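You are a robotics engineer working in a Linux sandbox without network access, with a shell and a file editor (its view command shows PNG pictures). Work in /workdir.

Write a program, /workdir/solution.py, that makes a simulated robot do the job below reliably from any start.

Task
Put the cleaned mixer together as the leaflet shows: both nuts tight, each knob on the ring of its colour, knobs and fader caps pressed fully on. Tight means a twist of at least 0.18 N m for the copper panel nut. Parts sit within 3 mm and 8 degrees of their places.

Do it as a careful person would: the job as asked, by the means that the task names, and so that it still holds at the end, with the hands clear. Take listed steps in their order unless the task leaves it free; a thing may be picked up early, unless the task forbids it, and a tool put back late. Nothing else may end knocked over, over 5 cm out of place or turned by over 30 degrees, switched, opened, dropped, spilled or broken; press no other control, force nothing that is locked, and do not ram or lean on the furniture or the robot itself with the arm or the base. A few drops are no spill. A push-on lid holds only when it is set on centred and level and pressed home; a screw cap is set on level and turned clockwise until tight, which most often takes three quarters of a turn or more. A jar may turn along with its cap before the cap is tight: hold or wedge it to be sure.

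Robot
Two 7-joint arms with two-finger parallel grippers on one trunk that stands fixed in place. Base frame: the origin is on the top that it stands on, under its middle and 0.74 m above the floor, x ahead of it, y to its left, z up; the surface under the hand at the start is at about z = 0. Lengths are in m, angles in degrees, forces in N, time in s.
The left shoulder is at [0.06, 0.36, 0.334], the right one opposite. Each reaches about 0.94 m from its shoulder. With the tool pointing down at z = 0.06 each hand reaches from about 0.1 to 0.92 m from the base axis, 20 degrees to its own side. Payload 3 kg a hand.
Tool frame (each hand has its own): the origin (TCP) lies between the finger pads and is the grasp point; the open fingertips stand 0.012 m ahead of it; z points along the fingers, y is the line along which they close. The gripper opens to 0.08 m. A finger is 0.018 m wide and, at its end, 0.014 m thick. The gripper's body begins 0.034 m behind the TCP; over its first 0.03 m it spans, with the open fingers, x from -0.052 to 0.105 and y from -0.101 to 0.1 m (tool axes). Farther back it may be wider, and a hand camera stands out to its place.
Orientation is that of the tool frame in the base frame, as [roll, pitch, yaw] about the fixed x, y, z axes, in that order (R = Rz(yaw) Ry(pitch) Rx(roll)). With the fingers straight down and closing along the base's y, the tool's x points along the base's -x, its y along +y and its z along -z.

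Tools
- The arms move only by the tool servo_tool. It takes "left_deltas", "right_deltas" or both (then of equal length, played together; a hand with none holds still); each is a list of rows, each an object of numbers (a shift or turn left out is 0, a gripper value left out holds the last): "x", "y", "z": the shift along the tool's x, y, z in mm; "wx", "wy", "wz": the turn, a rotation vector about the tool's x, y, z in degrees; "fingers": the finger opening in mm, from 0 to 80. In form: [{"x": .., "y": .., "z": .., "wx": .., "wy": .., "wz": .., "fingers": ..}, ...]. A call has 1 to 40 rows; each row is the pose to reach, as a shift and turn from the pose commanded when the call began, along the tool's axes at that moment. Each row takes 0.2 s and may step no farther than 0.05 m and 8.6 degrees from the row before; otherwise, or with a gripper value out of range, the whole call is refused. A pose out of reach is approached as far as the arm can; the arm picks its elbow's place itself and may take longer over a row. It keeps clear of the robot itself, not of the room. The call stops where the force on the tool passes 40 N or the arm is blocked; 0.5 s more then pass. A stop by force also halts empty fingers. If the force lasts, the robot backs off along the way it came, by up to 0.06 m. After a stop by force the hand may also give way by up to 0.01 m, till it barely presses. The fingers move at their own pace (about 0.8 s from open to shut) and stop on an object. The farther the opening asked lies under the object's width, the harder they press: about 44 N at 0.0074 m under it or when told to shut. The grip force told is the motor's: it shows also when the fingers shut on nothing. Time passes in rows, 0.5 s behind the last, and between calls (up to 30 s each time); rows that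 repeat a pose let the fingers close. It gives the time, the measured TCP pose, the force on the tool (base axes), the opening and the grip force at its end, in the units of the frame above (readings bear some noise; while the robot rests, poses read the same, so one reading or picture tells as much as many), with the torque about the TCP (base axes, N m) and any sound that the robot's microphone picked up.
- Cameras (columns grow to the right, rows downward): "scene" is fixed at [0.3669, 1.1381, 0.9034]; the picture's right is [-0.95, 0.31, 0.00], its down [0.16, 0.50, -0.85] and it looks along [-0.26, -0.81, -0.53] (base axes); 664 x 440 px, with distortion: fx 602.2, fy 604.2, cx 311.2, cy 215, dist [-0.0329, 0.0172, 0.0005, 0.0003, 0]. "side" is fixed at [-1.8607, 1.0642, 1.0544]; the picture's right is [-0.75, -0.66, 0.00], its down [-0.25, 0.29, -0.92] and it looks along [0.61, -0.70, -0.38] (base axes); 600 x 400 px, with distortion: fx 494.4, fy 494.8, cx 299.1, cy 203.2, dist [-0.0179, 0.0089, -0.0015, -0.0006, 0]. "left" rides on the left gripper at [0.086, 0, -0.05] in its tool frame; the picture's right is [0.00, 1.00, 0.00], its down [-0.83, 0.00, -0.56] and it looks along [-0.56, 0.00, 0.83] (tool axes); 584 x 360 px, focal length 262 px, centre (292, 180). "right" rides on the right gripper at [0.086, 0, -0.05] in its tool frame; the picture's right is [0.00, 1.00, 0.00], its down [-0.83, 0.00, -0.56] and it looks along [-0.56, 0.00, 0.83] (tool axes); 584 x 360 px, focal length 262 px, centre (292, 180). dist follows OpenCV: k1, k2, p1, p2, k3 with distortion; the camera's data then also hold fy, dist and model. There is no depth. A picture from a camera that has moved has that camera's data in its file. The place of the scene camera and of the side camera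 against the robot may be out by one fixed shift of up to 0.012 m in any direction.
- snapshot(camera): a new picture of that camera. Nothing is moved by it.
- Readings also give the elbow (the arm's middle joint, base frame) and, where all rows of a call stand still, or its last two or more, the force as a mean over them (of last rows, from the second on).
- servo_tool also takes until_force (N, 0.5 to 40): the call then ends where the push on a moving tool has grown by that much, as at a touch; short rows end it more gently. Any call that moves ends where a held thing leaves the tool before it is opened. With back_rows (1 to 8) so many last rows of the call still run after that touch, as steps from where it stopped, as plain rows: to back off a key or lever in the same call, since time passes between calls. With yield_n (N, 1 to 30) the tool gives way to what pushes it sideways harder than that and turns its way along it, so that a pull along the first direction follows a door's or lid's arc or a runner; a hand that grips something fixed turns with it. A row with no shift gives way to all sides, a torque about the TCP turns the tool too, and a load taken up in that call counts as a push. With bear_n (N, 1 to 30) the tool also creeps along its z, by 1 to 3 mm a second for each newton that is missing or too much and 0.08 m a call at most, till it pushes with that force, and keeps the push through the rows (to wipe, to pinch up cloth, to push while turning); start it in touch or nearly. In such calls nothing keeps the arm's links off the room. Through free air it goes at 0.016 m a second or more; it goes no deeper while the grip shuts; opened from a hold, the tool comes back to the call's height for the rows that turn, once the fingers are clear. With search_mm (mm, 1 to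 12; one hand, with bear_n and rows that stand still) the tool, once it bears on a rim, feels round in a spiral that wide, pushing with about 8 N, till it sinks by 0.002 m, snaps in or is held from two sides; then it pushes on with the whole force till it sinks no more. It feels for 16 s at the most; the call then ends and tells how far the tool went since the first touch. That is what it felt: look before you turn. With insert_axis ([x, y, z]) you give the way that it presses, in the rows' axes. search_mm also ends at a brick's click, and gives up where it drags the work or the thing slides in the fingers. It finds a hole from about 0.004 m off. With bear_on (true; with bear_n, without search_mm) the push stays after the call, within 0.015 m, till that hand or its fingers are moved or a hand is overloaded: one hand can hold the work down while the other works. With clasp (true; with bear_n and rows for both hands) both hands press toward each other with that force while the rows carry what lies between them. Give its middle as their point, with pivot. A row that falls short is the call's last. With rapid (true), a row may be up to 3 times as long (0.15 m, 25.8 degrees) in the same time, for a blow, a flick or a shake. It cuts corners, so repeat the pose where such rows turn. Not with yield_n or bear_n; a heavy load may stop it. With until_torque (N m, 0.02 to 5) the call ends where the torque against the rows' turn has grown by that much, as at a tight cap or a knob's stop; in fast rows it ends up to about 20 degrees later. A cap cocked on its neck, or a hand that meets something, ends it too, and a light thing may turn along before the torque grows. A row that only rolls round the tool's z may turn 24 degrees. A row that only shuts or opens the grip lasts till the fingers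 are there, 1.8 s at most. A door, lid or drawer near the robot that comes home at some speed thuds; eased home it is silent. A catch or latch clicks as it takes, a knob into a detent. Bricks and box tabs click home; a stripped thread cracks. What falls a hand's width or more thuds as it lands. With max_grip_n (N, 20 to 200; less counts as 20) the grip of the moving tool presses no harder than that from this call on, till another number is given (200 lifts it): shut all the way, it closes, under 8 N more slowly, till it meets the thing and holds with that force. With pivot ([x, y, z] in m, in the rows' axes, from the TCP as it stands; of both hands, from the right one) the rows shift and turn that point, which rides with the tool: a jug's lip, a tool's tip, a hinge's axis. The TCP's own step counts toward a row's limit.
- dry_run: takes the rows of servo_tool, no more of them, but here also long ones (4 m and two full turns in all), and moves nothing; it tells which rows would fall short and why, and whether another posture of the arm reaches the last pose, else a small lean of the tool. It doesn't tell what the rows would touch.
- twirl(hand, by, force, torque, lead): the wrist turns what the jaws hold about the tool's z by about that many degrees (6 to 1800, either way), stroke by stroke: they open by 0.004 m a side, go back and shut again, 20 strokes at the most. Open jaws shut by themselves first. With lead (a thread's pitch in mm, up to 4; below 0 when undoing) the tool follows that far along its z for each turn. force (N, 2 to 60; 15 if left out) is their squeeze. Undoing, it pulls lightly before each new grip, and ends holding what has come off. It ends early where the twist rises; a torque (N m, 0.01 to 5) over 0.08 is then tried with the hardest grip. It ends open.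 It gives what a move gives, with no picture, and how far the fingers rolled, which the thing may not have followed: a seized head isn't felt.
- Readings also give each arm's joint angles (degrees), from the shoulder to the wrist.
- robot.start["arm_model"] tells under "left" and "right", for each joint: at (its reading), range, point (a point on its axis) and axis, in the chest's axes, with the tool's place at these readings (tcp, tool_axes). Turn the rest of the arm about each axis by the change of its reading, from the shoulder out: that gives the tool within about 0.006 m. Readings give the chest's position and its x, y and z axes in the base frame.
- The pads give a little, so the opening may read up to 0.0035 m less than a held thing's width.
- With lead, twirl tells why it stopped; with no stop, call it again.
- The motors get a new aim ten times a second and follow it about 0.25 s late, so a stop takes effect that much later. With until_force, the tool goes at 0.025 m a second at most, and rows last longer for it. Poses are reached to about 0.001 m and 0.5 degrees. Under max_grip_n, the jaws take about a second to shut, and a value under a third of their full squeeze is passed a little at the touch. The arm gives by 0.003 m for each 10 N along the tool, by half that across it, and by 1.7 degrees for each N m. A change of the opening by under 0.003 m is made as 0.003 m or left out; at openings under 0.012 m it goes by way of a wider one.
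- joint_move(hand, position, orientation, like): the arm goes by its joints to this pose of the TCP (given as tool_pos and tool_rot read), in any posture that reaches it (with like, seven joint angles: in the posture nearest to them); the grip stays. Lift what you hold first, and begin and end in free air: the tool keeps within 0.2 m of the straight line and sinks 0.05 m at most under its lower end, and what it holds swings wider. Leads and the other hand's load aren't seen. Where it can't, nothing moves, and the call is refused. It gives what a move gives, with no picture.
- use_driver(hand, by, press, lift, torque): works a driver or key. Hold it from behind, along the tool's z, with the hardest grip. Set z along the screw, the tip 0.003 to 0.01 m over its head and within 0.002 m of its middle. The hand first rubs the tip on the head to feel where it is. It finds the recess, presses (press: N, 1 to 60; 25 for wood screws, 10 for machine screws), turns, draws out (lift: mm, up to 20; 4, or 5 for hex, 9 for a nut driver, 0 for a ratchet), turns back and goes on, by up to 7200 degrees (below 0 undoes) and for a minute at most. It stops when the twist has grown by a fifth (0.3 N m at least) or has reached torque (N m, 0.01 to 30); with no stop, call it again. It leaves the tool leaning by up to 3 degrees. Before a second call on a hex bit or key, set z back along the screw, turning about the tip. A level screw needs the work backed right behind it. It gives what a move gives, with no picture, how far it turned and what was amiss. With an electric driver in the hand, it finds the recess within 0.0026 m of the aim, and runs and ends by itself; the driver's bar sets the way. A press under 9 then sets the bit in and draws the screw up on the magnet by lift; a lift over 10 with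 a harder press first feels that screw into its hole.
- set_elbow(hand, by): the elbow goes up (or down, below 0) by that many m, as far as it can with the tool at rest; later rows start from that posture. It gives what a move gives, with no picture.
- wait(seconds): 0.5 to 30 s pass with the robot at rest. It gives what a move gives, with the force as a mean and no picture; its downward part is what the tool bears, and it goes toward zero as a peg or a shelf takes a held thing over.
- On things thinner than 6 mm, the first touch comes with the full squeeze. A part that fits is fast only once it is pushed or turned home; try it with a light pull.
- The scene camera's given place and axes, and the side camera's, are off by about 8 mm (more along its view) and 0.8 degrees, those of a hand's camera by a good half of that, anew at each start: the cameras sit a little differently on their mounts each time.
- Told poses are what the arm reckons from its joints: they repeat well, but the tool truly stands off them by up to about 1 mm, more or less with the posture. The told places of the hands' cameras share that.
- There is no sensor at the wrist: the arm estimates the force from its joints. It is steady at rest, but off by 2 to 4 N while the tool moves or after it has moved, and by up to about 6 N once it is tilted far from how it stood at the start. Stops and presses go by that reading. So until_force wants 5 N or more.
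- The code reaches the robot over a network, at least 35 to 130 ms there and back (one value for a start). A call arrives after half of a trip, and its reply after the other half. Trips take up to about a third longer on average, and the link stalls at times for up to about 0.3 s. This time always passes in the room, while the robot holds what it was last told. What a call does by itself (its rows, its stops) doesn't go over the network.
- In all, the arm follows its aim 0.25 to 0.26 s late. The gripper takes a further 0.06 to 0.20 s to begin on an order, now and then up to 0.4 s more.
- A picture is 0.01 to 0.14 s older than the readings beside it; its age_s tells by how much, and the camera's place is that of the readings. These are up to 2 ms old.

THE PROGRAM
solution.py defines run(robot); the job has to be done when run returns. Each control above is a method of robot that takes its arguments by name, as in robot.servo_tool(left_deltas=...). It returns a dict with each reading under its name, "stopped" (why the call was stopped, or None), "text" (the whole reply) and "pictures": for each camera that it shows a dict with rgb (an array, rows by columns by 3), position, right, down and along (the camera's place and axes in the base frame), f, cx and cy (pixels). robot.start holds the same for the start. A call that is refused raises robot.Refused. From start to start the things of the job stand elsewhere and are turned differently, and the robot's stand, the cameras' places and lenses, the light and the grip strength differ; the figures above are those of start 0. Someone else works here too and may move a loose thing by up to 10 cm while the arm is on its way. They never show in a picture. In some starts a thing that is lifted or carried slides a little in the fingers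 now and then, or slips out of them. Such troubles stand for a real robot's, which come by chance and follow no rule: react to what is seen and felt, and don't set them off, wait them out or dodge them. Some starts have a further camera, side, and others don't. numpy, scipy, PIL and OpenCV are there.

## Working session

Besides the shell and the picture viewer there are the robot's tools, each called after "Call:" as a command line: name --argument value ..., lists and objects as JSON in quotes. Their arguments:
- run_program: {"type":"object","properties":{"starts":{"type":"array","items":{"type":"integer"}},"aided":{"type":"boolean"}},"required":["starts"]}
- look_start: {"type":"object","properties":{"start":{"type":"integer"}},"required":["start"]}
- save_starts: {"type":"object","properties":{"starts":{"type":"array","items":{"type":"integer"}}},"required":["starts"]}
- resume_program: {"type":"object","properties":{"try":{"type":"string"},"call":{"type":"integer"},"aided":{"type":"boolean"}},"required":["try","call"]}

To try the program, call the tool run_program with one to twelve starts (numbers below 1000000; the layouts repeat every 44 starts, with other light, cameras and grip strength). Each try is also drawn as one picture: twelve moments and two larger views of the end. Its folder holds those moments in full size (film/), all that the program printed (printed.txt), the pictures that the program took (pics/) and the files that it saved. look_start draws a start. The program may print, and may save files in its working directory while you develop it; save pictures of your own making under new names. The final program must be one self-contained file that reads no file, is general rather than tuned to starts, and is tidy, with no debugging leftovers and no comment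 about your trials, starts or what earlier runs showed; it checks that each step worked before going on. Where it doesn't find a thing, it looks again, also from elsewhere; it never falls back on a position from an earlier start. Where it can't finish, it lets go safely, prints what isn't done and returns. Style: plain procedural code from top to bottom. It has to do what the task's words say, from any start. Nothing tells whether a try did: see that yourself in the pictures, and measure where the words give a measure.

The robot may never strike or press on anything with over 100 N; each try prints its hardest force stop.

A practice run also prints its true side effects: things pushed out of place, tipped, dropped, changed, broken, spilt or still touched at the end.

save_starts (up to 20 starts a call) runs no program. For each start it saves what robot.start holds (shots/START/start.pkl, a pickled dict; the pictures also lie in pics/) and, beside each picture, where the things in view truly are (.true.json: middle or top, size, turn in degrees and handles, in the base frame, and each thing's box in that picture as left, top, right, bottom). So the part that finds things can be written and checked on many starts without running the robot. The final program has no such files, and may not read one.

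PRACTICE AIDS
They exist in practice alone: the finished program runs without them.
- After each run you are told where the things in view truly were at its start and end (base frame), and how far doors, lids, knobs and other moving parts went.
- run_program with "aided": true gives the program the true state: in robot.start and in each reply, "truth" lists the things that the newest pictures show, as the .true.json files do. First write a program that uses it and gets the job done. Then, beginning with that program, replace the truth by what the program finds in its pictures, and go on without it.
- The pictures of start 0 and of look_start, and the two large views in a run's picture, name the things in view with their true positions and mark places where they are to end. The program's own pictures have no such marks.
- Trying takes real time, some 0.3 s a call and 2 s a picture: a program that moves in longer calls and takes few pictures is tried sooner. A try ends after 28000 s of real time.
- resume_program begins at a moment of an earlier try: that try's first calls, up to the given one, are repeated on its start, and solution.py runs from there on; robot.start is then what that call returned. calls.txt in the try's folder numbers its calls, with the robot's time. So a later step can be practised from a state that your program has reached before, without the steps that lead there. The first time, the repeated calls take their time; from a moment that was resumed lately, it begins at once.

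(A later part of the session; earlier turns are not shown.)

```bash
cd /workdir && ls && wc -l src/*.py dev/dbg.py && cat dev/build.sh && cat src/10_geo.py src/20_motion.py
```

```text
dev
pics
runs
shots
solution.py
src
src_old1
start0
summ.py
   82 src/10_geo.py
  123 src/20_motion.py
  187 src/30_vision.py
  146 src/40_models.py
   47 src/45_scene.py
  205 src/50_parts.py
  112 src/60_travel.py
  187 src/70_find.py
  194 src/80_handle.py
  112 src/85_large.py
  167 src/90_small.py
   73 src/99_run.py
   91 dev/dbg.py
 1726 total
#!/bin/bash
# build.sh main.py [checkpoint.pkl] : development build
cd /workdir; cat src/*.py dev/dbg.py > solution.py
if [ -n "$2" ]; then python3 -c "
import sys,zlib,base64,pickle
b=open('$2','rb').read(); print('STATE =',repr(base64.b64encode(zlib.compress(b)).decode())); print('call',pickle.loads(b)['calls'],file=sys.stderr)" >> solution.py; else echo "STATE = None" >> solution.py; fi
cat "$1" >> solution.py; python3 -c "import ast;ast.parse(open('solution.py').read())"
import cv2
import numpy as np
from scipy.optimize import least_squares
from scipy.spatial.transform import Rotation

MM = 0.001
HANDS = ('left', 'right')
OTHER = {'left': 'right', 'right': 'left'}
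SIDE = {'left': 1, 'right': -1}
UP = np.array([0.0, 0.0, 1.0])


# ------------------------------------------------------------------ poses

def pose(xyz=(0, 0, 0), rot=None):
    T = np.eye(4)
    T[:3, 3] = xyz
    if rot is not None:
        T[:3, :3] = rot
    return T


def turn(axes, degrees):
    return Rotation.from_euler(axes, degrees, degrees=True).as_matrix()


def spin(vector):
    return Rotation.from_rotvec(vector).as_matrix()


def nudge(six):
    return pose(six[:3], spin(six[3:6]))


def six_of(T):
    return np.r_[T[:3, 3], Rotation.from_matrix(T[:3, :3]).as_rotvec()]


def inv(T):
    return pose(-T[:3, :3].T @ T[:3, 3], T[:3, :3].T)


def apply(T, points):
    return np.asarray(points) @ T[:3, :3].T + T[:3, 3]


def raised(T, height):
    return pose((0, 0, height)) @ T


def norm(v):
    return np.linalg.norm(v, axis=-1)


def unit(v):
    return np.asarray(v) / np.maximum(norm(v), 1e-12)[..., None]


def wrap(degrees, period=360):
    return (degrees + period / 2) % period - period / 2


def yaw_of(T):
    return np.degrees(np.arctan2(T[1, 0], T[0, 0]))


def tilt_of(T):
    return np.degrees(np.arccos(np.clip(T[2, 2], -1, 1)))


def gap(A, B):
    """Distance and angle (degrees) between two poses."""
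    d = six_of(inv(A) @ B)
    return norm(d[:3]), np.degrees(norm(d[3:]))


def swing(a, b):
    """Rotation vector of the shortest turn from direction a to direction b."""
    axis = np.cross(a, b)
    return unit(axis) * np.arctan2(norm(axis), np.dot(a, b))


# ------------------------------------------------------------------ arms

DOWN = np.diag([-1.0, 1.0, -1.0])
NOW = {}        # newest readings
HEARD = []      # sounds so far


def tool(hand):
    return pose(NOW[hand + '_tool_pos'], turn('xyz', NOW[hand + '_tool_rot']))


def opening(hand):
    return NOW[hand + '_gripper_width']


def downward(xyz, yaw, pitch=0):
    """Tool pose with the fingers down; a positive pitch raises the camera's side."""
    return pose(xyz, turn('z', yaw) @ turn('y', pitch) @ DOWN)


def from_shoulder(hand, xyz):
    return np.array([xyz[0] - 0.06, xyz[1] - 0.36 * SIDE[hand]])


def bearing(hand, xyz):
    x, y = from_shoulder(hand, xyz)
    return np.degrees(np.arctan2(y, x))


def lean_and_roll(T):
    lean = swing(-UP, T[:3, 2])
    return lean, yaw_of(spin(-lean) @ T[:3, :3] @ DOWN)


def wrist_at(hand, T):
    """About where the last joint stands with the tool at T."""
    return wrap(SIDE[hand] * (lean_and_roll(T)[1] - bearing(hand, T[:3, 3])) + 45) - 45


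def path(hand, start, goals, step):
    """Poses from the start through the goals, rolling the way that the wrist's range allows."""
    poses = []
    for goal in goals:
        (lean0, roll0), (lean1, _) = lean_and_roll(start), lean_and_roll(goal)
        roll = SIDE[hand] * (wrist_at(hand, goal) - wrist_at(hand, start))
        roll += bearing(hand, goal[:3, 3]) - bearing(hand, start[:3, 3])
        shift = goal[:3, 3] - start[:3, 3]
        angle = np.hypot(roll, np.degrees(norm(lean1 - lean0)))
        count = int(np.ceil(max(norm(shift) / step, angle / min(7.5, 400 * step), 1) - 0.02))
        for s in np.arange(1, count + 1) / count:
            rot = spin(lean0 + s * (lean1 - lean0)) @ turn('z', roll0 + s * roll) @ DOWN
            poses.append(pose(start[:3, 3] + s * shift, rot))
        start = goal
    return poses


def rows_for(hand, poses, **extra):
    origin = inv(tool(hand))
    sixes = [six_of(origin @ T) for T in poses]
    return [dict(zip(('x', 'y', 'z', 'wx', 'wy', 'wz'), np.r_[d[:3] / MM, np.degrees(d[3:])].tolist()), **extra)
            for d in sixes]


def servo(robot, rows, **options):
    reply = robot.servo_tool(**{hand + '_deltas': r for hand, r in rows.items()}, **options)
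    NOW.update(reply)
    HEARD.extend(line for line in reply['text'].splitlines() if line.startswith('heard'))
    trace(rows, options, reply)
    return reply


def move(robot, goals, step=0.04, fingers=None, **options):
    """Takes each hand through its goals; returns why it stopped short, or None."""
    paths = {hand: path(hand, tool(hand), g if isinstance(g, list) else [g], step) for hand, g in goals.items()}
    length = max(len(p) for p in paths.values()) + 1
    paths = {hand: p + p[-1:] * (length - len(p)) for hand, p in paths.items()}
    extra = {} if fingers is None else {'fingers': float(fingers / MM)}
    chunk = int(np.ceil(length / np.ceil(length / (22 if step > 0.01 else 40))))
    for first in range(0, length, chunk):
        parts = {hand: p[first:first + chunk] for hand, p in paths.items()}
        reply = servo(robot, {hand: rows_for(hand, p, **extra) for hand, p in parts.items()}, **options)
        if reply['stopped']:
            return reply['stopped']
        if 'out of reach' in reply['text'] and any(np.greater(gap(tool(hand), p[-1]), (2 * MM, 1.5)).any()
                                                   for hand, p in parts.items()):
            return 'out of reach'
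    return None


def settle(robot, hand, T):
    """Moves to T, and makes up for what is left over."""
    stop = move(robot, {hand: T}, 0.02)
    if not stop and np.greater(gap(tool(hand), T), (0.35 * MM, 0.25)).any():
        stop = move(robot, {hand: T})
    return stop


def grip(robot, hand, width, **options):
    servo(robot, {hand: [{'fingers': float(width / MM)}] * 2}, **options)


def rise(robot, hand, height):
    return move(robot, {hand: raised(tool(hand), height)}, 0.02)


def lower(robot, hand, T, step, beyond=0.0):
    """Lowers the tool to T, and beyond, till it touches something; gives how high above T it ended."""
    for _ in range(3):
        before = tool(hand)[2, 3]
        stop = move(robot, {hand: raised(T, -beyond)}, step, until_force=7)
        height = tool(hand)[2, 3] - T[2, 3]
        if not stop or height < 2.5 * MM or before - tool(hand)[2, 3] < 1.5 * MM:
            break
    return height


def feel_for_hole(robot, hand, force):
    down = tool(hand)[:3, :3].T @ -UP
    servo(robot, {hand: [{}] * 3}, bear_n=force, search_mm=4, insert_axis=down.tolist())


def holding(hand):
    return opening(hand) > 4 * MM
```

```bash
cd /workdir && cat src/00*.py 2>/dev/null; cat src/30_vision.py src/40_models.py src/45_scene.py
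```

```text
# ------------------------------------------------------------------ cameras

CAMERA = pose((0.086, 0, -0.05), np.array([[0, 1, 0], [-0.8264, 0, -0.5631], [-0.5631, 0, 0.8264]]).T)
MOUNT = {}      # per hand: where its camera really sits against its told pose
LIGHT = np.array([1, 1, 1]) / 3
GREEN = np.array([-1.0, 1, 0])
BLUE = np.array([-1.0, 0, 1])


def viewpoint(target, distance, yaw, pitch):
    """Tool pose from which the hand's camera looks at the target."""
    T = downward((0, 0, 0), yaw, pitch)
    return pose(np.asarray(target) - apply(T @ CAMERA, (0, 0, distance))) @ T


def develop(raw):
    """The picture smoothed, and once more on a scale of light on which blur shifts no edge."""
    raw = np.asarray(raw, np.float32)
    return {'rgb': cv2.GaussianBlur(raw, (0, 0), 0.6), 'light': cv2.GaussianBlur((raw / 140) ** 1.5 * 140, (0, 0), 0.6)}


def look(robot, hand):
    pic = robot.snapshot(camera=hand)['pictures'][hand]
    axes = Rotation.from_matrix(np.array([pic['right'], pic['down'], pic['along']]).T).as_matrix()
    view = {'hand': hand, 'told': pose(pic['position'], axes), 'f': pic['f'], 'tool': tool(hand),
            'centre': np.array([pic['cx'], pic['cy']]) - 0.5, 'opening': opening(hand), **develop(pic['rgb'])}
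    record(view, pic)
    return view


def eye(view):
    return view['told'] @ MOUNT[view['hand']]


def project(view, points, camera=None):
    q = apply(inv(eye(view) if camera is None else camera), points)
    return q[..., :2] / np.maximum(q[..., 2:], 1e-3) * view['f'] + view['centre']


def on_level(view, pixels, z):
    """Where the rays through the pixels meet the level z."""
    E, uv = eye(view), (np.asarray(pixels) - view['centre']) / view['f']
    rays = np.concatenate([uv, np.ones(uv.shape[:-1] + (1,))], -1) @ E[:3, :3].T
    return E[:3, 3] + rays * (z - E[2, 3]) / np.minimum(rays[..., 2:], -0.05)


def sample(image, pixels):
    uv = np.asarray(pixels, np.float32)
    grid = uv if uv.ndim == 3 else uv.reshape(1, -1, 2)
    out = cv2.remap(image, grid[..., 0], grid[..., 1], cv2.INTER_LINEAR, borderMode=cv2.BORDER_REPLICATE)
    return out.reshape(uv.shape[:-1] + image.shape[2:])


def in_frame(view, pixels, margin=3):
    return ((pixels > margin) & (pixels < np.array(view['rgb'].shape[1::-1]) - 1 - margin)).all(-1)


def box(x, y, z):
    """A box from its three ranges in mm."""
    return np.array([x, y, z], float).T * MM


def screened(origin, points, boxes):
    """Which of the points cannot be seen from the origin for the boxes."""
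    hidden = np.zeros(len(points), bool)
    rays = points - origin
    rays = np.where(np.abs(rays) < 1e-9, 1e-9, rays)
    for low, high in boxes:
        a, b = (low - origin) / rays, (high - origin) / rays
        enter, leave = np.minimum(a, b).max(1), np.maximum(a, b).min(1)
        hidden |= (enter < leave) & (leave > 0) & (enter < 1 - 0.5 * MM / norm(rays))
    return hidden


def finger_boxes(width, margin=0.0):
    w = width / MM / 2
    return [box((-x - margin, x + margin), sorted((s * (w + y0 - margin), s * (w + y1 + margin))), (z0, z1 + margin))
            for s in (-1, 1) for x, y0, y1, z0, z1 in ((9, 0, 14, -10, 12), (10.5, 3, 21, -22, -10), (11, 3, 27, -40, -22))]


def visible(view, points):
    T = inv(view['tool'])
    behind = screened(apply(T, eye(view)[:3, 3]), apply(T, points), finger_boxes(view['opening'], 1.5))
    return in_frame(view, project(view, points)) & ~behind


# ------------------------------------------------------------------ fitting outlines to pictures
# An outline has one row per edge point: place (3), outward normal (3), the colour weights that are
# higher inside than outside (3), and how far a wall hangs below it (negative: skip it if the wall shows).

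def rectangle(x, y, z, colour, wall=0.0, step=5):
    rows = []
    for k, normal in enumerate((-1, 1)):
        for t in np.linspace(y[0] + 2, y[1] - 2, max(2, int((y[1] - y[0]) / step))):
            rows.append([x[k], t, z, normal, 0, 0])
        for t in np.linspace(x[0] + 2, x[1] - 2, max(2, int((x[1] - x[0]) / step))):
            rows.append([t, y[k], z, 0, normal, 0])
    return np.array([np.r_[np.multiply(r[:3], MM), r[3:], colour, wall * MM] for r in rows])


def circle(x, y, z, radius, colour, count):
    angles = np.arange(count) * 2 * np.pi / count
    return np.array([np.r_[np.array([x + radius * c, y + radius * s, z]) * MM, c, s, 0, colour, 0]
                     for c, s in zip(np.cos(angles), np.sin(angles))])


def strongest_edge(profiles, offsets, reach):
    """Per profile, the offset (pixels) and height of its steepest fall."""
    fall = profiles[:, :-4] - profiles[:, 4:]
    offsets = offsets[2:-2]
    k = np.argmax((fall * (1 - 0.4 * (offsets / reach) ** 2))[:, 1:-1], 1) + 1
    a, b, c = (fall[np.arange(len(k)), k + i] for i in (-1, 0, 1))
    return offsets[k] + 0.5 * np.clip(0.5 * (a - c) / np.minimum(a - 2 * b + c, -1e-6), -1, 1), b


def find_edges(view, model, T, reach):
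    """Looks across the model's edges; gives their points, the pixels found, the normals there, and which were found."""
    edges, origin = model['edges'], apply(inv(T), eye(view)[:3, 3])
    points, normals = edges[:, :3].copy(), edges[:, 3:6]
    wall = np.where(((origin - points) * normals).sum(1) > 0, edges[:, 9], 0)
    points[:, 2] -= wall
    keep = (wall >= 0) & ~screened(origin, points + normals * 0.6 * MM, model['boxes']) & visible(view, apply(T, points))
    points, normals, colours = points[keep], normals[keep], edges[keep, 6:9]
    if not keep.any():
        return points, np.zeros((0, 2)), np.zeros((0, 2)), np.zeros(0, bool)
    at = project(view, apply(T, points))
    along = unit(project(view, apply(T, points + np.cross(normals, UP) * 0.1 * MM)) - at)
    across = along[:, ::-1] * (1, -1)
    across *= np.sign(((project(view, apply(T, points + normals * 0.1 * MM)) - at) * across).sum(1))[:, None]
    offsets = np.arange(-reach - 1.5, reach + 1.6, 0.5)
    profiles = (sample(view['light'], at[:, None] + across[:, None] * offsets[:, None]) * colours[:, None]).sum(2)
    offset, height = strongest_edge(profiles, offsets, reach)
    return points, at + across * offset[:, None], across, height > 5


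def misses(view, hits, T, camera=None):
    points, pixels, across, _ = hits
    return ((project(view, apply(T, points), camera) - pixels) * across).sum(1)


def fit(views, model, T, slack, reaches=(8, 5, 3, 2), finder=find_edges):
    """Moves pose T, held back by the slack (mm and degrees, own axes), until the model's edges lie on
    those in the views. Gives the pose and the share of the visible edge points that agree."""
    prior, stiffness = inv(T), 0.5 / np.r_[np.multiply(slack[:3], MM), np.radians(slack[3:])]
    for reach in reaches:
        hits = [finder(view, model, T, reach) for view in views]
        found = np.concatenate([h[3] for h in hits])
        if found.sum() < 8:
            return T, 0.0
        for _ in range(3):
            r, *moved = [np.concatenate([misses(view, h, T @ nudge(d)) for view, h in zip(views, hits)])
                         for d in np.vstack([np.zeros(6), np.eye(6) * 1e-6])]
            J = (np.array(moved) - r).T / 1e-6
            weight = found / (1 + (r / max(0.4, reach / 3 - 0.3)) ** 2)
            H = J.T @ (J * weight[:, None]) + np.diag(stiffness ** 2)
            T = T @ nudge(-np.linalg.solve(H, J.T @ (weight * r) + stiffness ** 2 * six_of(prior @ T)))
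    return T, np.mean(found & (np.abs(r) < 1.0))


def match(view, model, z, count=1):
    """Rough poses, with their scores, where the model's picture from above fits the level z."""
    cell = 2.5 * MM
    middle = on_level(view, view['centre'], z)
    xs, ys = (middle[i] + np.arange(-150, 151) * cell for i in (0, 1))
    ground = np.stack(np.broadcast_arrays(xs[None], ys[:, None], z), -1)
    pixels = project(view, ground)
    image = model['channels'](sample(cv2.GaussianBlur(view['rgb'], (0, 0), 1), pixels)).astype(np.float32)
    image[~in_frame(view, pixels)] = 0
    half = int(model['radius'] / cell)
    grid = np.stack(np.meshgrid(*[np.arange(-half, half + 1) * cell / MM] * 2), -1)
    best, best_yaw = np.full((301 - 2 * half,) * 2, -1.0), np.zeros((301 - 2 * half,) * 2)
    for yaw in range(-180, 180, 4):
        local = grid @ turn('z', yaw)[:2, :2]
        pattern = model['pattern'](local[..., 0], local[..., 1]).astype(np.float32)
        score = cv2.matchTemplate(image, pattern, cv2.TM_CCORR) / np.maximum(pattern, 0).sum()
        best_yaw[score > best] = yaw
        best = np.maximum(best, score)
    results = []
    for _ in range(count):
        row, col = np.unravel_index(np.argmax(best), best.shape)
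        T = pose((xs[col + half], ys[row + half], z), turn('z', best_yaw[row, col]))
        results.append((T, best[row, col]))
        local = apply(inv(T), ground[half:-half, half:-half])
        best[(np.abs(local[..., :2]) < model['size']).all(-1)] = -1
    return results


# ------------------------------------------------------------------ the large parts
# Their frames: x towards the mixer's rear, z up. Dimensions in mm.

CHANNELS = (-55, 0, 55)
BLUE_X, WHITE_X, LEVER_X, PIN_X = 38, 3, -40, 65
STUDS = ((66, -91), (66, 91))
BOARD_Z = 12 * MM
PANEL_Z = 26.5 * MM                         # its upper face where it lies at first
RAIL_Z, RIM_Z = 18 * MM, 40 * MM            # above the case's foot
PCB, PLATE = 1.6 * MM, 2 * MM               # thicknesses


def ramp(value, low, high):
    return np.clip((value - low) / (high - low), 0, 1)


def tint(rgb, weights):
    return rgb @ weights / (rgb.sum(-1) + 30)


def panel_channels(rgb):
    grey = rgb.mean(-1).astype(np.float32)
    return np.dstack([ramp(tint(rgb, BLUE), 0.15, 0.3), ramp(grey / (cv2.blur(grey, (9, 9)) + 5), 0.85, 0.6)])


def panel_pattern(x, y):
    y = np.abs(np.abs(y) - np.where(np.abs(y) > 27, 55, 0))
    r = np.hypot(x - BLUE_X, y)
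    return np.dstack([1.0 * ((r > 5) & (r < 12)) - 0.5 * ((r > 15) & (r < 20)),
                      1.0 * ((np.abs(x - LEVER_X) < 20) & (y < 2.5) | (np.hypot(x - WHITE_X, y) < 4))])


def case_channels(rgb):
    grey = rgb.mean(-1).astype(np.float32)
    return np.dstack([ramp(grey / (cv2.blur(grey, (21, 21)) + 5), 1.1, 1.6) * ramp(tint(rgb, BLUE), -0.1, -0.05),
                      ramp(tint(rgb, BLUE), -0.08, -0.03) * ramp(grey, 130, 90) * ramp(tint(rgb, BLUE), 0.25, 0.15)])


def case_pattern(x, y):
    x, y = np.abs(x), np.abs(y)
    return np.dstack([1.0 * ((np.abs(x - PIN_X) < 6) & (y < 78)) - 0.3 * ((x < 50) & (y < 90)),
                      0.1 * ((x < 50) & (y < 90))])


def card_channels(rgb):
    blue, green = tint(rgb, np.array([0, -1, 1])), tint(rgb, GREEN)
    return np.dstack([ramp(green, -0.025, 0.005) * ramp(blue, 0.09, 0.05) * ramp(np.maximum(green, -blue), 0, 0.02),
                      ramp(blue, 0.0, 0.04) * ramp(green, 0.03, 0.08)])


def card_pattern(x, y):
    inside, near = (np.abs(x) < 71) & (np.abs(y) < 19), (np.abs(x) < 84) & (np.abs(y) < 31)
    fader = (np.abs(x + 37) < 26) & (np.abs(y) < 10)
    pots = (np.abs(np.abs(x - 20) - 17.5) < 10) & (np.abs(y) < 10)
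    return np.dstack([1.0 * (inside & ~fader & ~pots) - 0.6 * (near & ~inside),
                      1.0 * pots - 0.5 * fader - 0.6 * (near & ~inside)])


PANEL = {    # origin: the middle of its upper face
    'edges': np.vstack([circle(BLUE_X, y, 0, 12.5, BLUE, 24) for y in CHANNELS] +
                       [circle(WHITE_X, y, 0, 4.8, -LIGHT, 10) for y in CHANNELS] +
                       [rectangle((-60.7, -19.3), (y - 2.75, y + 2.75), 0, -LIGHT, step=6) for y in CHANNELS] +
                       [circle(x, y, 0, 3.5, -LIGHT, 8) for x, y in STUDS]),
    'boxes': [box((-46, 26), (y - 6, y + 6), (19, 30)) for y in (-92.5, 92.5)] +
             [box((x - 5, x + 5), (y - 5, y + 5), (0, 20)) for x in (-40, 20) for y in (-92.5, 92.5)],
    'channels': panel_channels, 'pattern': panel_pattern, 'radius': 0.095, 'size': (0.085, 0.105)}

CASE = {     # origin: midway between the upper faces of its rails
    'edges': np.vstack([rectangle((x - 7, x + 7), (-80, 80), 0, LIGHT, wall=-1) for x in (-PIN_X, PIN_X)]),
    'boxes': [box((-85, -82), (-105, 105), (-18, 22)), box((82, 85), (-105, 105), (-18, 22)),
              box((-85, 85), (-105, -102), (-18, 22)), box((-85, 85), (102, 105), (-18, 22)),
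              box((56, 85), (-105, -83), (-18, 22)), box((56, 85), (83, 105), (-18, 22))] +
             [box((x - 4, x + 4), (y - 4, y + 4), (0, 9)) for x in (-PIN_X, PIN_X) for y in CHANNELS],
    'channels': case_channels, 'pattern': case_pattern, 'radius': 0.11, 'size': (0.085, 0.105)}

CARD = {     # origin: the middle of the circuit board's upper face
    'edges': np.vstack([rectangle((-72, 72), (-20, 20), 0, GREEN, wall=1.6, step=3)] +
                       [rectangle((x - 8, x + 8), (-7.5, 7.5), 12, np.array([0, -1.0, 1]), wall=-1) for x in (WHITE_X, BLUE_X)]),
    'boxes': [box((-60, -15), (-6, 6), (0, 12)), box((-45, -35), (-2, 2), (0, 37)),
              box((16, 23), (-17, -10), (0, 10)), box((48, 56), (10, 17), (0, 10))] +
             [box((x - 8, x + 8), (-7.5, 7.5), (0, 12)) for x in (WHITE_X, BLUE_X)] +
             [box((x - 4, x + 4), (-4, 4), (0, 37)) for x in (WHITE_X, BLUE_X)],
    'channels': card_channels, 'pattern': card_pattern, 'radius': 0.085, 'size': (0.09, 0.025)}

LYING = (20, 20, 0.5, 0.1, 0.1, 10)         # slack of a thing that lies flat at a known height
FREE = (20, 20, 10, 5, 5, 10)


def panel_in(view, z):
    """The panel's pose, if the view shows it at about that level."""
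    rough, score = match(view, PANEL, z)[0]
    T, share = max((fit([view], PANEL, rough @ pose((0, y * MM, 0)), FREE, (6, 4, 3, 2, 2)) for y in CHANNELS), key=lambda r: r[1])
    return T if score > 0.4 and share > 0.6 else None


def case_near(views, rough):
    """The case's pose from a rough one, with the share of its edges that agree."""
    if abs(yaw_of(rough)) > 90:
        rough = rough @ pose(rot=turn('z', 180))
    return max((fit(views, CASE, rough @ pose((0, y * MM, 0)), (20, 20, 1, 0.1, 0.1, 10)) for y in (0, -10, 10, -20, 20, -30, 30)),
               key=lambda r: r[1])


def card_near(view, rough):
    """A card's pose from a rough one, turned so that its pots are at +x; None if it isn't there."""
    tops = np.array([(x, y, 12) for x in (BLUE_X - 6, BLUE_X - 4, BLUE_X + 4, BLUE_X + 6) for y in (-6, -4, 4, 6)]) * MM
    T, share = fit([view], CARD, rough, FREE)
    blue = [tint(sample(view['rgb'], project(view, apply(T, tops * (side, 1, 1)))), BLUE).mean() for side in (1, -1)]
    if blue[1] > blue[0]:
        T, share = fit([view], CARD, T @ pose(rot=turn('z', 180)), FREE)
    return T if share > 0.8 and visible(view, apply(T, CARD['edges'][:, :3])).mean() > 0.5 else None


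def leaflet_in(views, case):
    """The middle of the leaflet's foot, from where its pale paper meets the table behind the case."""
    local = np.array([(x, y, 0) for x in (-9, -5, 5, 9) for y in range(-250, 251, 5)]) * MM
    inside = (local[:, 0] > 0) & (np.abs(local[:, 1]) < 0.21)
    options = [pose((*apply(case, (x, y, 0))[:2], 0), turn('z', yaw_of(case) + yaw))
               for x in np.arange(0.1, 0.16, 0.004) for y in np.arange(-0.16, 0.161, 0.008) for yaw in (-2, 0, 2)]
    points, paper = np.array([apply(T, local) for T in options]), 0
    for view in views:
        rgb = sample(view['rgb'], project(view, points))
        pale = ramp(tint(rgb, BLUE), -0.14, -0.08) * ramp(rgb.mean(-1), 50, 70)
        paper += (2 * pale - 1) * visible(view, points.reshape(-1, 3)).reshape(pale.shape)
    return options[np.argmax(paper @ np.where(inside, 1, -1))]


def mount_from(views, panel):
    """How the camera sits on its hand, and the panel's pose, from several views of the panel; None if they disagree."""
    poses = [panel_in(view, panel[2, 3]) for view in views]
    if any(T is None for T in poses):
        return None
    seen = [(view, find_edges(view, PANEL, T, 2)) for view, T in zip(views, poses)]

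    def errors(p):
        mount, T = nudge(p[:6]), panel @ nudge(p[6:])
        return [misses(view, hits, T, view['told'] @ mount)[hits[3]] for view, hits in seen] + \
               [p[:3] / 0.01, p[3:6] / 0.004, p[9:11] / 0.002]

    best = np.zeros(12)
    for loss in ('linear', 'soft_l1'):
        best = least_squares(lambda p: np.concatenate(errors(p)), best, loss=loss, f_scale=0.3, x_scale=0.01).x
    note('calibration', views[0]['hand'], best[:3] / MM, np.degrees(best[3:6]), [round(np.median(np.abs(e)), 2) for e in errors(best)[:len(seen)]])
    if max(np.median(np.abs(e)) for e in errors(best)[:len(seen)]) > 0.7:
        return None
    return nudge(best[:6]), panel @ nudge(best[6:])


# ------------------------------------------------------------------ what stands where

# Things are dicts with their 'kind' and 'pose'. 'rest' is where the panel lay at first, on its strips.
SCENE = {'case': None, 'leaflet': None, 'rest': None, 'panel': None, 'cards': [], 'loose': [], 'fitted': []}
MAP_CORNER, MAP_SIZE = np.array([-0.2, -0.9]), (1000, 1800)      # a height map with 1 mm cells
BOARD = box((-205, 105), (-400, 400), (-30, -18))                # in the case's frame
CASE_BODY = [box((-85, 85), (-105, 105), (-18, -15))] + [box((x - 7, x + 7), (-80, 80), (-18, 0)) for x in (-PIN_X, PIN_X)] + \
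            [box((x - 3, x + 3), (y - 3, y + 3), (22, 32)) for x, y in STUDS] + CASE['boxes']
CARD_BODY = [box((x, x + 24), (-20, 20), (-1.6, 0)) for x in range(-72, 72, 24)] + CARD['boxes']
PANEL_BODY = [box((-85, 85), (y, y + 30), (-2, 0)) for y in range(-105, 105, 30)] + PANEL['boxes']
FIXTURES = {'case': [BOARD] + CASE_BODY, 'rest': [box((-75, 75), (-90, 90), (-14, -2))],
            'leaflet': [box((x - 3, 190), (-220, 220), (0, min(2 * x + 8, 275))) for x in range(0, 136, 4)]}


def corners(low_high):
    return np.array([(x, y, z) for x in low_high[:, 0] for y in low_high[:, 1] for z in low_high[:, 2]])


def solids(without):
    """The corner points of everything that the hand has to keep clear of."""
    found = [apply(SCENE[name], corners(b)) for name, boxes in FIXTURES.items() if SCENE[name] is not None for b in boxes]
    for thing in SCENE['cards'] + SCENE['loose'] + SCENE['fitted'] + [SCENE['panel']]:
        if thing is not None and not any(thing is other for other in without):
            found += [apply(thing['pose'], points) for points in BODY[thing['kind']]]
    return found


def relief(margin=0.0, without=()):
    """Height map of the scene, with everything grown sideways by the margin."""
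    heights = np.zeros(MAP_SIZE, np.float32)
    for points in sorted(solids(without), key=lambda p: p[:, 2].max()):
        cells = np.round((points[:, :2] - MAP_CORNER)[:, ::-1] / MM).astype(np.int32)
        cv2.fillConvexPoly(heights, cv2.convexHull(cells), float(points[:, 2].max()))
    size = 2 * round(margin / MM) + 1
    return cv2.dilate(heights, cv2.getStructuringElement(cv2.MORPH_ELLIPSE, (size, size)))


def ground(heights, points):
    cells = np.clip(np.round((points[..., :2] - MAP_CORNER) / MM).astype(int), 0, np.array(MAP_SIZE) - 1)
    return heights[cells[..., 0], cells[..., 1]]


def headroom(heights, points):
    """How far the points are above the height map, at the least."""
    return (points[..., 2] - ground(heights, points)).min(-1)
```

```bash
cd /workdir && cat src/50_parts.py src/60_travel.py
```

```text
# ------------------------------------------------------------------ the small parts
# A skin has one row per surface point: place (3), normal (3), area, and whether it belongs to the part's mark.
# The origin is the middle of the part and z points to its top.

def lathe(profile, step=1.2):
    """Skin of a round part from its outline: (radius, height, mark) from the top's middle to the bottom's."""
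    rows = []
    for (r0, z0, mark), (r1, z1, _) in zip(profile, profile[1:]):
        length = np.hypot(r1 - r0, z1 - z0)
        bands = max(1, round(length / step))
        for s in (np.arange(bands) + 0.5) / bands:
            r, z = r0 + s * (r1 - r0), z0 + s * (z1 - z0)
            count = max(4, round(2 * np.pi * r / step))
            for a in (np.arange(count) + s * bands / 2) * 2 * np.pi / count:
                out, up = (z0 - z1) / length, (r1 - r0) / length
                rows.append([r * np.cos(a), r * np.sin(a), z, out * np.cos(a), out * np.sin(a), up,
                             2 * np.pi * r / count * length / bands, mark])
    return np.array(rows) * [MM, MM, MM, 1, 1, 1, 1, 1]


def brick(size, stripe, step=1.15):
    """Skin of a box with a stripe across its top."""
    rows = []
    for k in range(3):
        u, v = (np.linspace(-n / 2, n / 2, 2 * round(n / step) + 1)[1::2] for n in (size[(k + 1) % 3], size[(k + 2) % 3]))
        for side in (-1, 1):
            for a in u:
                for b in v:
                    point = np.roll([side * size[k] / 2, a, b], k)
                    rows.append(np.r_[point * MM, side * np.eye(3)[k], (u[1] - u[0]) * (v[1] - v[0]),
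                                      k == 2 and side > 0 and abs(point[0]) < stripe / 2])
    return np.array(rows)


KNOB_SKIN = lathe([(0, 9, 1), (5, 9, 0), (7.8, 9, 0), (8.4, -9, 0), (0, -9, 0)])
SKIN = {'nut': lathe([(0, 7, 1), (2.8, 7, 0), (11.8, 7, 0), (11.8, -3, 0), (6, -7, 0), (2.8, -7, 1), (0, -7, 0)], 1.4),
        'blue': KNOB_SKIN, 'white': KNOB_SKIN, 'cap': brick((22, 14, 15), 3)}
SIZE = {kind: np.array(size) * MM for kind, size in
        {'nut': (24, 24, 14), 'blue': (17, 17, 18), 'white': (17, 17, 18), 'cap': (22, 14, 15)}.items()}
BODY = {'card': [corners(b) for b in CARD_BODY], 'panel': [corners(b) for b in PANEL_BODY],
        **{kind: [skin[::3, :3]] for kind, skin in SKIN.items()}}
CHANCE = np.random.default_rng(0)


def hues(rgb):
    """Per kind of part, how much each pixel has its colour, with the least that counts."""
    light = np.log(rgb + 6)
    red, yellow = light[..., 0] - light[..., 1], light[..., 1] - light[..., 2]
    glare = ramp(rgb.mean(-1), 155, 190) * ramp(yellow, 0.03, 0.09)
    return {'nut': (np.maximum(np.minimum(red - 0.3 * yellow, 0.8 * yellow + 0.05), 0.32 * glare), 0.2),
            'cap': (red - yellow, 0.25),
            'blue': (np.minimum(-yellow, 0.8 * (red - yellow) + 0.3), 0.15),
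            'white': (-np.abs(red + yellow - 0.03) - 0.5 * np.abs(red - yellow), -0.25)}


def pixel_rays(view, pixels, depth):
    uv = (pixels - view['centre']) / view['f']
    return apply(eye(view), np.concatenate([uv, np.ones(uv.shape[:-1] + (1,))], -1) * depth)


def evidence(view, kind, centre):
    """For the picture's patch round a part: how much each pixel speaks for its body and for its mark (-1 to 1)."""
    depth = apply(inv(eye(view)), centre)[2]
    scale = view['f'] / max(depth, 0.05) * MM
    half = int(32 * scale)
    corner = np.round(project(view, centre)) - half
    pixels = corner + np.stack(np.meshgrid(*[np.arange(2 * half + 1)] * 2), -1)
    seen = visible(view, pixel_rays(view, pixels.reshape(-1, 2), depth)).reshape(pixels.shape[:2])
    radius = norm(pixels - corner - half) / scale
    if seen[radius < 12].mean() < 0.35 or not seen[radius > 20].any():
        return None
    rgb = sample(view['rgb'], pixels)
    hue, least = hues(rgb)[kind]
    inside, outside = np.percentile(hue[seen & (radius < 12)], 80), np.percentile(hue[seen & (radius > 20)], 65)
    middle = np.clip(0.5 * (inside + outside), least - 0.15, least + 0.2)
    own = ramp(hue, *(middle + np.array([-1, 1]) * np.clip(0.25 * (inside - outside), 0.025, 0.1)))
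    shine = rgb.min(-1) if kind in ('blue', 'cap') else rgb.mean(-1)
    core = seen & (radius < 12) & (own > 0.5)
    level = np.percentile(shine[core], 70 if kind == 'white' else 50) if core.any() else 100
    if kind in ('blue', 'cap'):
        near = cv2.blur(own, (int(7 * scale) | 1,) * 2)
        mark = ramp(shine / (level + 8), 1.25, 1.9) * ramp(cv2.dilate(near, np.ones((int(7 * scale) | 1,) * 2)), 0.2, 0.4)
        mark *= ramp(rgb[..., 2] / rgb[..., 1], 0.8, 0.9)
    else:
        mark = ramp(shine / level, 0.75, 0.5) * (ramp(hue, -0.6, -0.35) if kind == 'white' else 1)
    body = 2 * own - 1 if kind == 'nut' else 2 * own * (1 - mark) - 1
    mark = 2 * mark - 1
    return {'corner': corner, 'body': np.float32(body * seen), 'mark': np.float32(mark * seen), 'depth': depth,
            'seen': np.float32(seen), 'view': view}


def cover(patch, skin, places, turns):
    """For many poses at once: the evidence under the part's image, and the most that it could be."""
    view = patch['view']
    camera = inv(eye(view))
    R, t = np.float32(camera[:3, :3] @ turns).transpose(0, 2, 1), np.float32(apply(camera, places))[:, None]
    skin = np.float32(skin)
    points, normals = skin[:, :3] @ R + t, skin[:, 3:6] @ R
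    depth = points[..., 2]
    area = np.maximum(-(points * normals).sum(-1), 0) * skin[:, 6] * (patch['depth'] ** 2 / depth ** 3)
    pixels = points[..., :2] / depth[..., None] * view['f'] + np.float32(view['centre'] - patch['corner'])
    body, mark, seen = np.moveaxis(sample(np.dstack([patch[k] for k in ('body', 'mark', 'seen')]), pixels), -1, 0)
    total = skin[:, 6].sum() / 4
    return (area * np.where(skin[:, 7] > 0, 1.5 * mark, body)).sum(1) / total, (area * seen).sum(1) / total


def lean(kind, turns):
    """How far (degrees) the part leans from the nearest way in which it can lie flat."""
    up = np.abs(turns[..., 2, :])
    flat = up.max(-1) if kind == 'cap' else np.maximum(up[..., 2], norm(up[..., :2]))
    return np.degrees(np.arccos(np.clip(flat, 0, 1)))


def improve(score, T, spread, rounds, count):
    """Random search round the pose, with a spread (mm and degrees, base axes) that narrows from round to round."""
    place, rot = T[:3, 3], T[:3, :3]
    for k in range(rounds):
        steps = CHANCE.normal(size=(count, 6)) * np.r_[np.multiply(spread[:3], MM), np.radians(spread[3:])] * 0.78 ** k
        steps[0] = 0
        step = steps[np.argsort(-score(place + steps[:, :3], spin(steps[:, 3:]) @ rot))[:max(2, count // 12)]].mean(0)
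        place, rot = place + step[:3], spin(step[3:]) @ rot
    return score(place[None], rot[None])[0], pose(place, rot)


def ways_to_lie(kind):
    if kind == 'cap':
        return [turn('z', yaw) @ turn(axis, angle) for axis, angle, span in (('x', 0, 180), ('x', 180, 180), ('x', 90, 360), ('y', 90, 360))
                for yaw in range(0, span, 45)]
    return [np.eye(3), turn('x', 180)] + [turn('z', yaw) @ turn('x', 90) for yaw in range(0, 360, 45)]


def agreement(view, part):
    """How well the part stands out at its pose in the view (up to 1), or None if the view doesn't show the place."""
    T, skin = part['pose'], SKIN[part['kind']]
    patch = evidence(view, part['kind'], T[:3, 3])
    if patch is None:
        return None
    found, most = cover(patch, skin, T[None, :3, 3], T[None, :3, :3])
    outside = np.ones(patch['seen'].shape, np.uint8)
    cv2.fillConvexPoly(outside, cv2.convexHull(np.int32(np.round(project(view, apply(T, skin[:, :3])) - patch['corner']))), 0)
    away = cv2.distanceTransform(outside, cv2.DIST_L2, 3) * patch['depth'] / view['f']
    ring = (away > 2.5 * MM) & (away < 10 * MM) & (patch['seen'] > 0)
    return found[0] / most[0] - 0.75 * (patch['body'][ring].mean() + 1) if most[0] > 0.3 and ring.any() else None


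def fit_part(part, views, heights):
    """Finds how a loose part lies, from the views that show it."""
    kind, skin, centre = part['kind'], SKIN[part['kind']], part['pose'][:3, 3]
    patches = sorted(filter(None, (evidence(view, kind, centre) for view in views)), key=lambda p: p['depth'])[:3]
    if not patches:
        return
    weights = np.array([p['depth'] ** -2 for p in patches])

    def gaps(places, turns):
        return headroom(heights, skin[::5, :3] @ turns.transpose(0, 2, 1) + places[:, None])

    def score(places, turns, every=1):
        seen = sum(w * cover(p, skin[::every], places, turns)[0] for w, p in zip(weights, patches)) / weights.sum()
        return seen - 0.012 * np.minimum(np.abs(gaps(places, turns)) / MM, 4) - 0.004 * np.minimum(lean(kind, turns), 12)

    floor = ground(heights, centre)
    starts = [pose((*centre[:2], floor - (skin[:, :3] @ rot[2]).min()), rot) for rot in ways_to_lie(kind)] + [part['pose']]
    rough = [improve(lambda p, r: score(p, r, 3), T, (3, 3, 1, 3, 3, 16), 5, 30) for T in starts]
    rough.sort(key=lambda r: -r[0])
    fine = [improve(score, T, spread, 12, 48) for _, T in rough[:3] for spread in ((1, 1, 1, 2, 2, 8), (2, 2, 3, 16, 16, 12))]
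    T = max(fine, key=lambda r: r[0])[1]
    alike = [T @ pose(rot=turn('x', angle)) for angle in range(0, 360, 90 if kind == 'cap' else 180)]
    T = max((improve(score, T, (0.7, 0.7, 0.7, 4, 4, 4), 8, 48) for T in alike), key=lambda r: r[0])[1]
    if lean(kind, T[:3, :3]) < 7:
        T = squared(kind, T, UP)
        sink = gaps(T[None, :3, 3], T[None, :3, :3])[0]
        if abs(sink) < 4 * MM:
            T = improve(score, raised(T, -sink), (0.8, 0.8, 0, 0, 0, 3), 8, 36)[1]
    part['pose'] = T


def squared(kind, T, direction):
    """The part turned by the least angle that makes it lie flat against a face that looks in the direction."""
    own = direction @ T[:3, :3]
    if kind == 'cap' or abs(own[2]) > 0.7:
        axis = np.eye(3)[np.argmax(np.abs(own))] * np.sign(own[np.argmax(np.abs(own))])
    else:
        axis = unit(own * (1, 1, 0))
    return pose(T[:3, 3], spin(swing(T[:3, :3] @ axis, direction)) @ T[:3, :3])


def spots(view, kind, z):
    """Places on the level z where a patch of the kind's colour and size stands out, with how well it does."""
    cell = 1.5 * MM
    middle = on_level(view, view['centre'], z)
    places = np.stack(np.broadcast_arrays(*[middle[i] + np.expand_dims(np.arange(-230, 231) * cell, i) for i in (0, 1)], z), -1)
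    pixels = project(view, places)
    hue, least = hues(sample(view['rgb'], pixels))[kind]
    seen = visible(view, places[::3, ::3].reshape(-1, 3)).reshape(154, 154)
    seen = cv2.erode(cv2.resize(np.float32(seen), hue.shape), np.ones((9, 9))) > 0.99
    around = cv2.blur(np.float32(hue), (41, 41))
    own = np.float32(ramp(hue, least - 0.03, least + 0.03) * ramp(hue - around, 0.02, 0.08))
    radius = norm(np.stack(np.meshgrid(*[np.arange(-17, 18)] * 2), -1)) * cell
    core, ring = radius < 0.45 * SIZE[kind][:2].mean(), (radius > 0.019) & (radius < 0.025)
    score = cv2.filter2D(own, -1, np.float32(core / core.sum() - 1.5 * ring / ring.sum())) * seen
    score = cv2.GaussianBlur(np.float32(score), (0, 0), 1)
    peaks = (score == cv2.dilate(score, np.ones((17, 17)))) & (score > 0.35)
    return sorted(zip(score[peaks], places[peaks]), key=lambda s: -s[0])


# ------------------------------------------------------------------ getting about

def lattice(x, y, z, step):
    """Points that fill three ranges in mm."""
    axes = [np.linspace(low, high, int(np.ceil((high - low) / step)) + 1) for low, high in (x, y, z)]
    return np.stack(np.meshgrid(*axes), -1).reshape(-1, 3) * MM


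PALM = np.vstack([lattice((-22, 22), (-102, 102), (-34, -34), 8), lattice((-52, -52), (-17, 17), (-82, -45), 10),
                  lattice((-44, -28), (-17, 17), (-45, -45), 10), lattice((30, 100), (-14, 14), (-49, -49), 10),
                  lattice((112, 112), (-14, 14), (-68, -68), 10)] +
                 [lattice((x, x), (-102, 102), (z, z), 12) for x, z in ((-28, -60), (28, -60), (-33, -100), (33, -100))])
FINGER = np.vstack([lattice((-9, 9), (0, 14), (12, 12), 4.7), lattice((-9, 9), (0, 14), (0, 0), 7),
                    lattice((-10, 10), (5, 19), (-10, -10), 7), lattice((-11, 11), (12, 26), (-20, -20), 7)])
BALL = 0.072 * unit([p for p in lattice((-3, 3), (-3, 3), (-3, 0), 1) if np.abs(p).max() > 2.5 * MM])


def hull(width, kind=None, held=None):
    """Points on the hand, and on the thing that it holds, in the tool's frame."""
    finger = FINGER + (0, width / 2, 0)
    return np.vstack([PALM, finger, finger * (1, -1, 1)] + ([apply(held, p) for p in BODY[kind]] if kind else []))


def wrist_points(hand, T):
    """The middles of the last joint and of the wrist, and how far the wrist is from the shoulder."""
    shoulder, back = np.array([0.06, 0.36 * SIDE[hand], 0.334]), apply(T, (0, 0, -0.207))
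    wrist = back + 0.088 * unit(np.cross(T[:3, 2], np.cross(shoulder - back, T[:3, 2])))
    return back, wrist, norm(wrist - shoulder)


def clearance(hand, T, points, heights):
    back, wrist, _ = wrist_points(hand, T)
    return headroom(heights, np.vstack([apply(T, points), back + BALL, wrist + BALL]))


def strain(hand, T):
    """How awkward the pose is for the arm: 0 for easy, 1 and more for hopeless."""
    stretch, hand_points = wrist_points(hand, T)[2], apply(T, PALM)
    column = min(norm(from_shoulder(h, hand_points.T).T).min() for h in HANDS)
    return max(0, (0.27 - stretch) / 0.08, (stretch - 0.66) / 0.05, (0.115 - column) / 0.022,
               (abs(wrist_at(hand, T) + 45) - 120) / 35)


def kept_out(hand, T):
    """The pose pushed away from both arms' columns, to where the tool can turn as it likes."""
    for column, least in ((OTHER[hand], 0.24), (hand, 0.33)):
        out = from_shoulder(column, T[:3, 3])
        T = pose((*(unit(out) * max(0, least - norm(out))), 0)) @ T
    return T


def route(hand, start, goal, points, heights):
    """Poses from above the start to above the goal that pass round the columns and over everything else."""
    keys = [start]
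    if np.greater(gap(start, goal), (0.08, 20)).any():
        keys += [kept_out(hand, T) for T in path(hand, kept_out(hand, start), [kept_out(hand, goal)], 0.035)]
        keys.insert(1, kept_out(hand, start))
    poses = [start]
    for key in keys[1:] + [goal]:
        if np.greater(gap(poses[-1], key), (2 * MM, 1)).any() or key is goal:
            poses += path(hand, poses[-1], [key], 0.035)
    levels = np.array([T[2, 3] + 0.014 - clearance(hand, T, points, heights) for T in poses])
    levels = [max(levels[max(0, k - 2):k + 3].max(), T[2, 3]) for k, T in enumerate(poses)]
    return [raised(T, z - T[2, 3]) for T, z in zip(poses, levels)]


def skyline(without=None):
    """The height map for travel: generous, and above any loose part that has not been seen."""
    return np.maximum(relief(0.014, [without]), 0.04)


def travel(robot, hand, goal, thing=None, held=None, fingers=None):
    """Takes the hand to the goal, or straight above it; returns why it stopped short, or None."""
    make_way(robot, hand)
    points = hull(max(opening(hand), fingers or 0), thing and thing['kind'], held)
    poses = route(hand, tool(hand), goal, points, skyline(thing))
    stop = poses[0][2, 3] > tool(hand)[2, 3] + 8 * MM and move(robot, {hand: poses[0]}, 0.025)
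    stop = stop or move(robot, {hand: poses[1:]}, 0.04, fingers)
    if stop: note('travel stopped', hand, short(stop), show(tool(hand)), 'goal', show(goal))
    return stop or None


def park_pose(hand):
    return downward((0.36, 0.62 * SIDE[hand], 0.28), 20 * SIDE[hand])


def park(robot, hand):
    for _ in range(3):
        if gap(tool(hand), park_pose(hand))[0] < 0.08:
            return
        poses = route(hand, tool(hand), park_pose(hand), hull(opening(hand)), skyline())
        if move(robot, {hand: raised(poses[0], 0.02)}, 0.025) or move(robot, {hand: poses[1:]}, 0.045):
            rise(robot, hand, 0.06)


def make_way(robot, hand):
    park(robot, OTHER[hand])


def can_follow(robot, hand, stops):
    """Whether the arm can go from stop to stop, coming down to each from above."""
    make_way(robot, hand)
    poses, start, heights = [], tool(hand), skyline()
    for stop in stops:
        way = route(hand, start, stop, hull(0.04), heights)
        poses += way[:-1:int(np.ceil(len(way) / (36 // len(stops) - 2)))] + [way[-1], stop]
        start = stop
    reply = robot.dry_run(**{hand + '_deltas': rows_for(hand, poses)})
    if 'every row' not in reply['text']: note('  dry run fails', hand, [show(T) for T in stops], extra_text(reply)[:150])
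    return 'every row' in reply['text']
```

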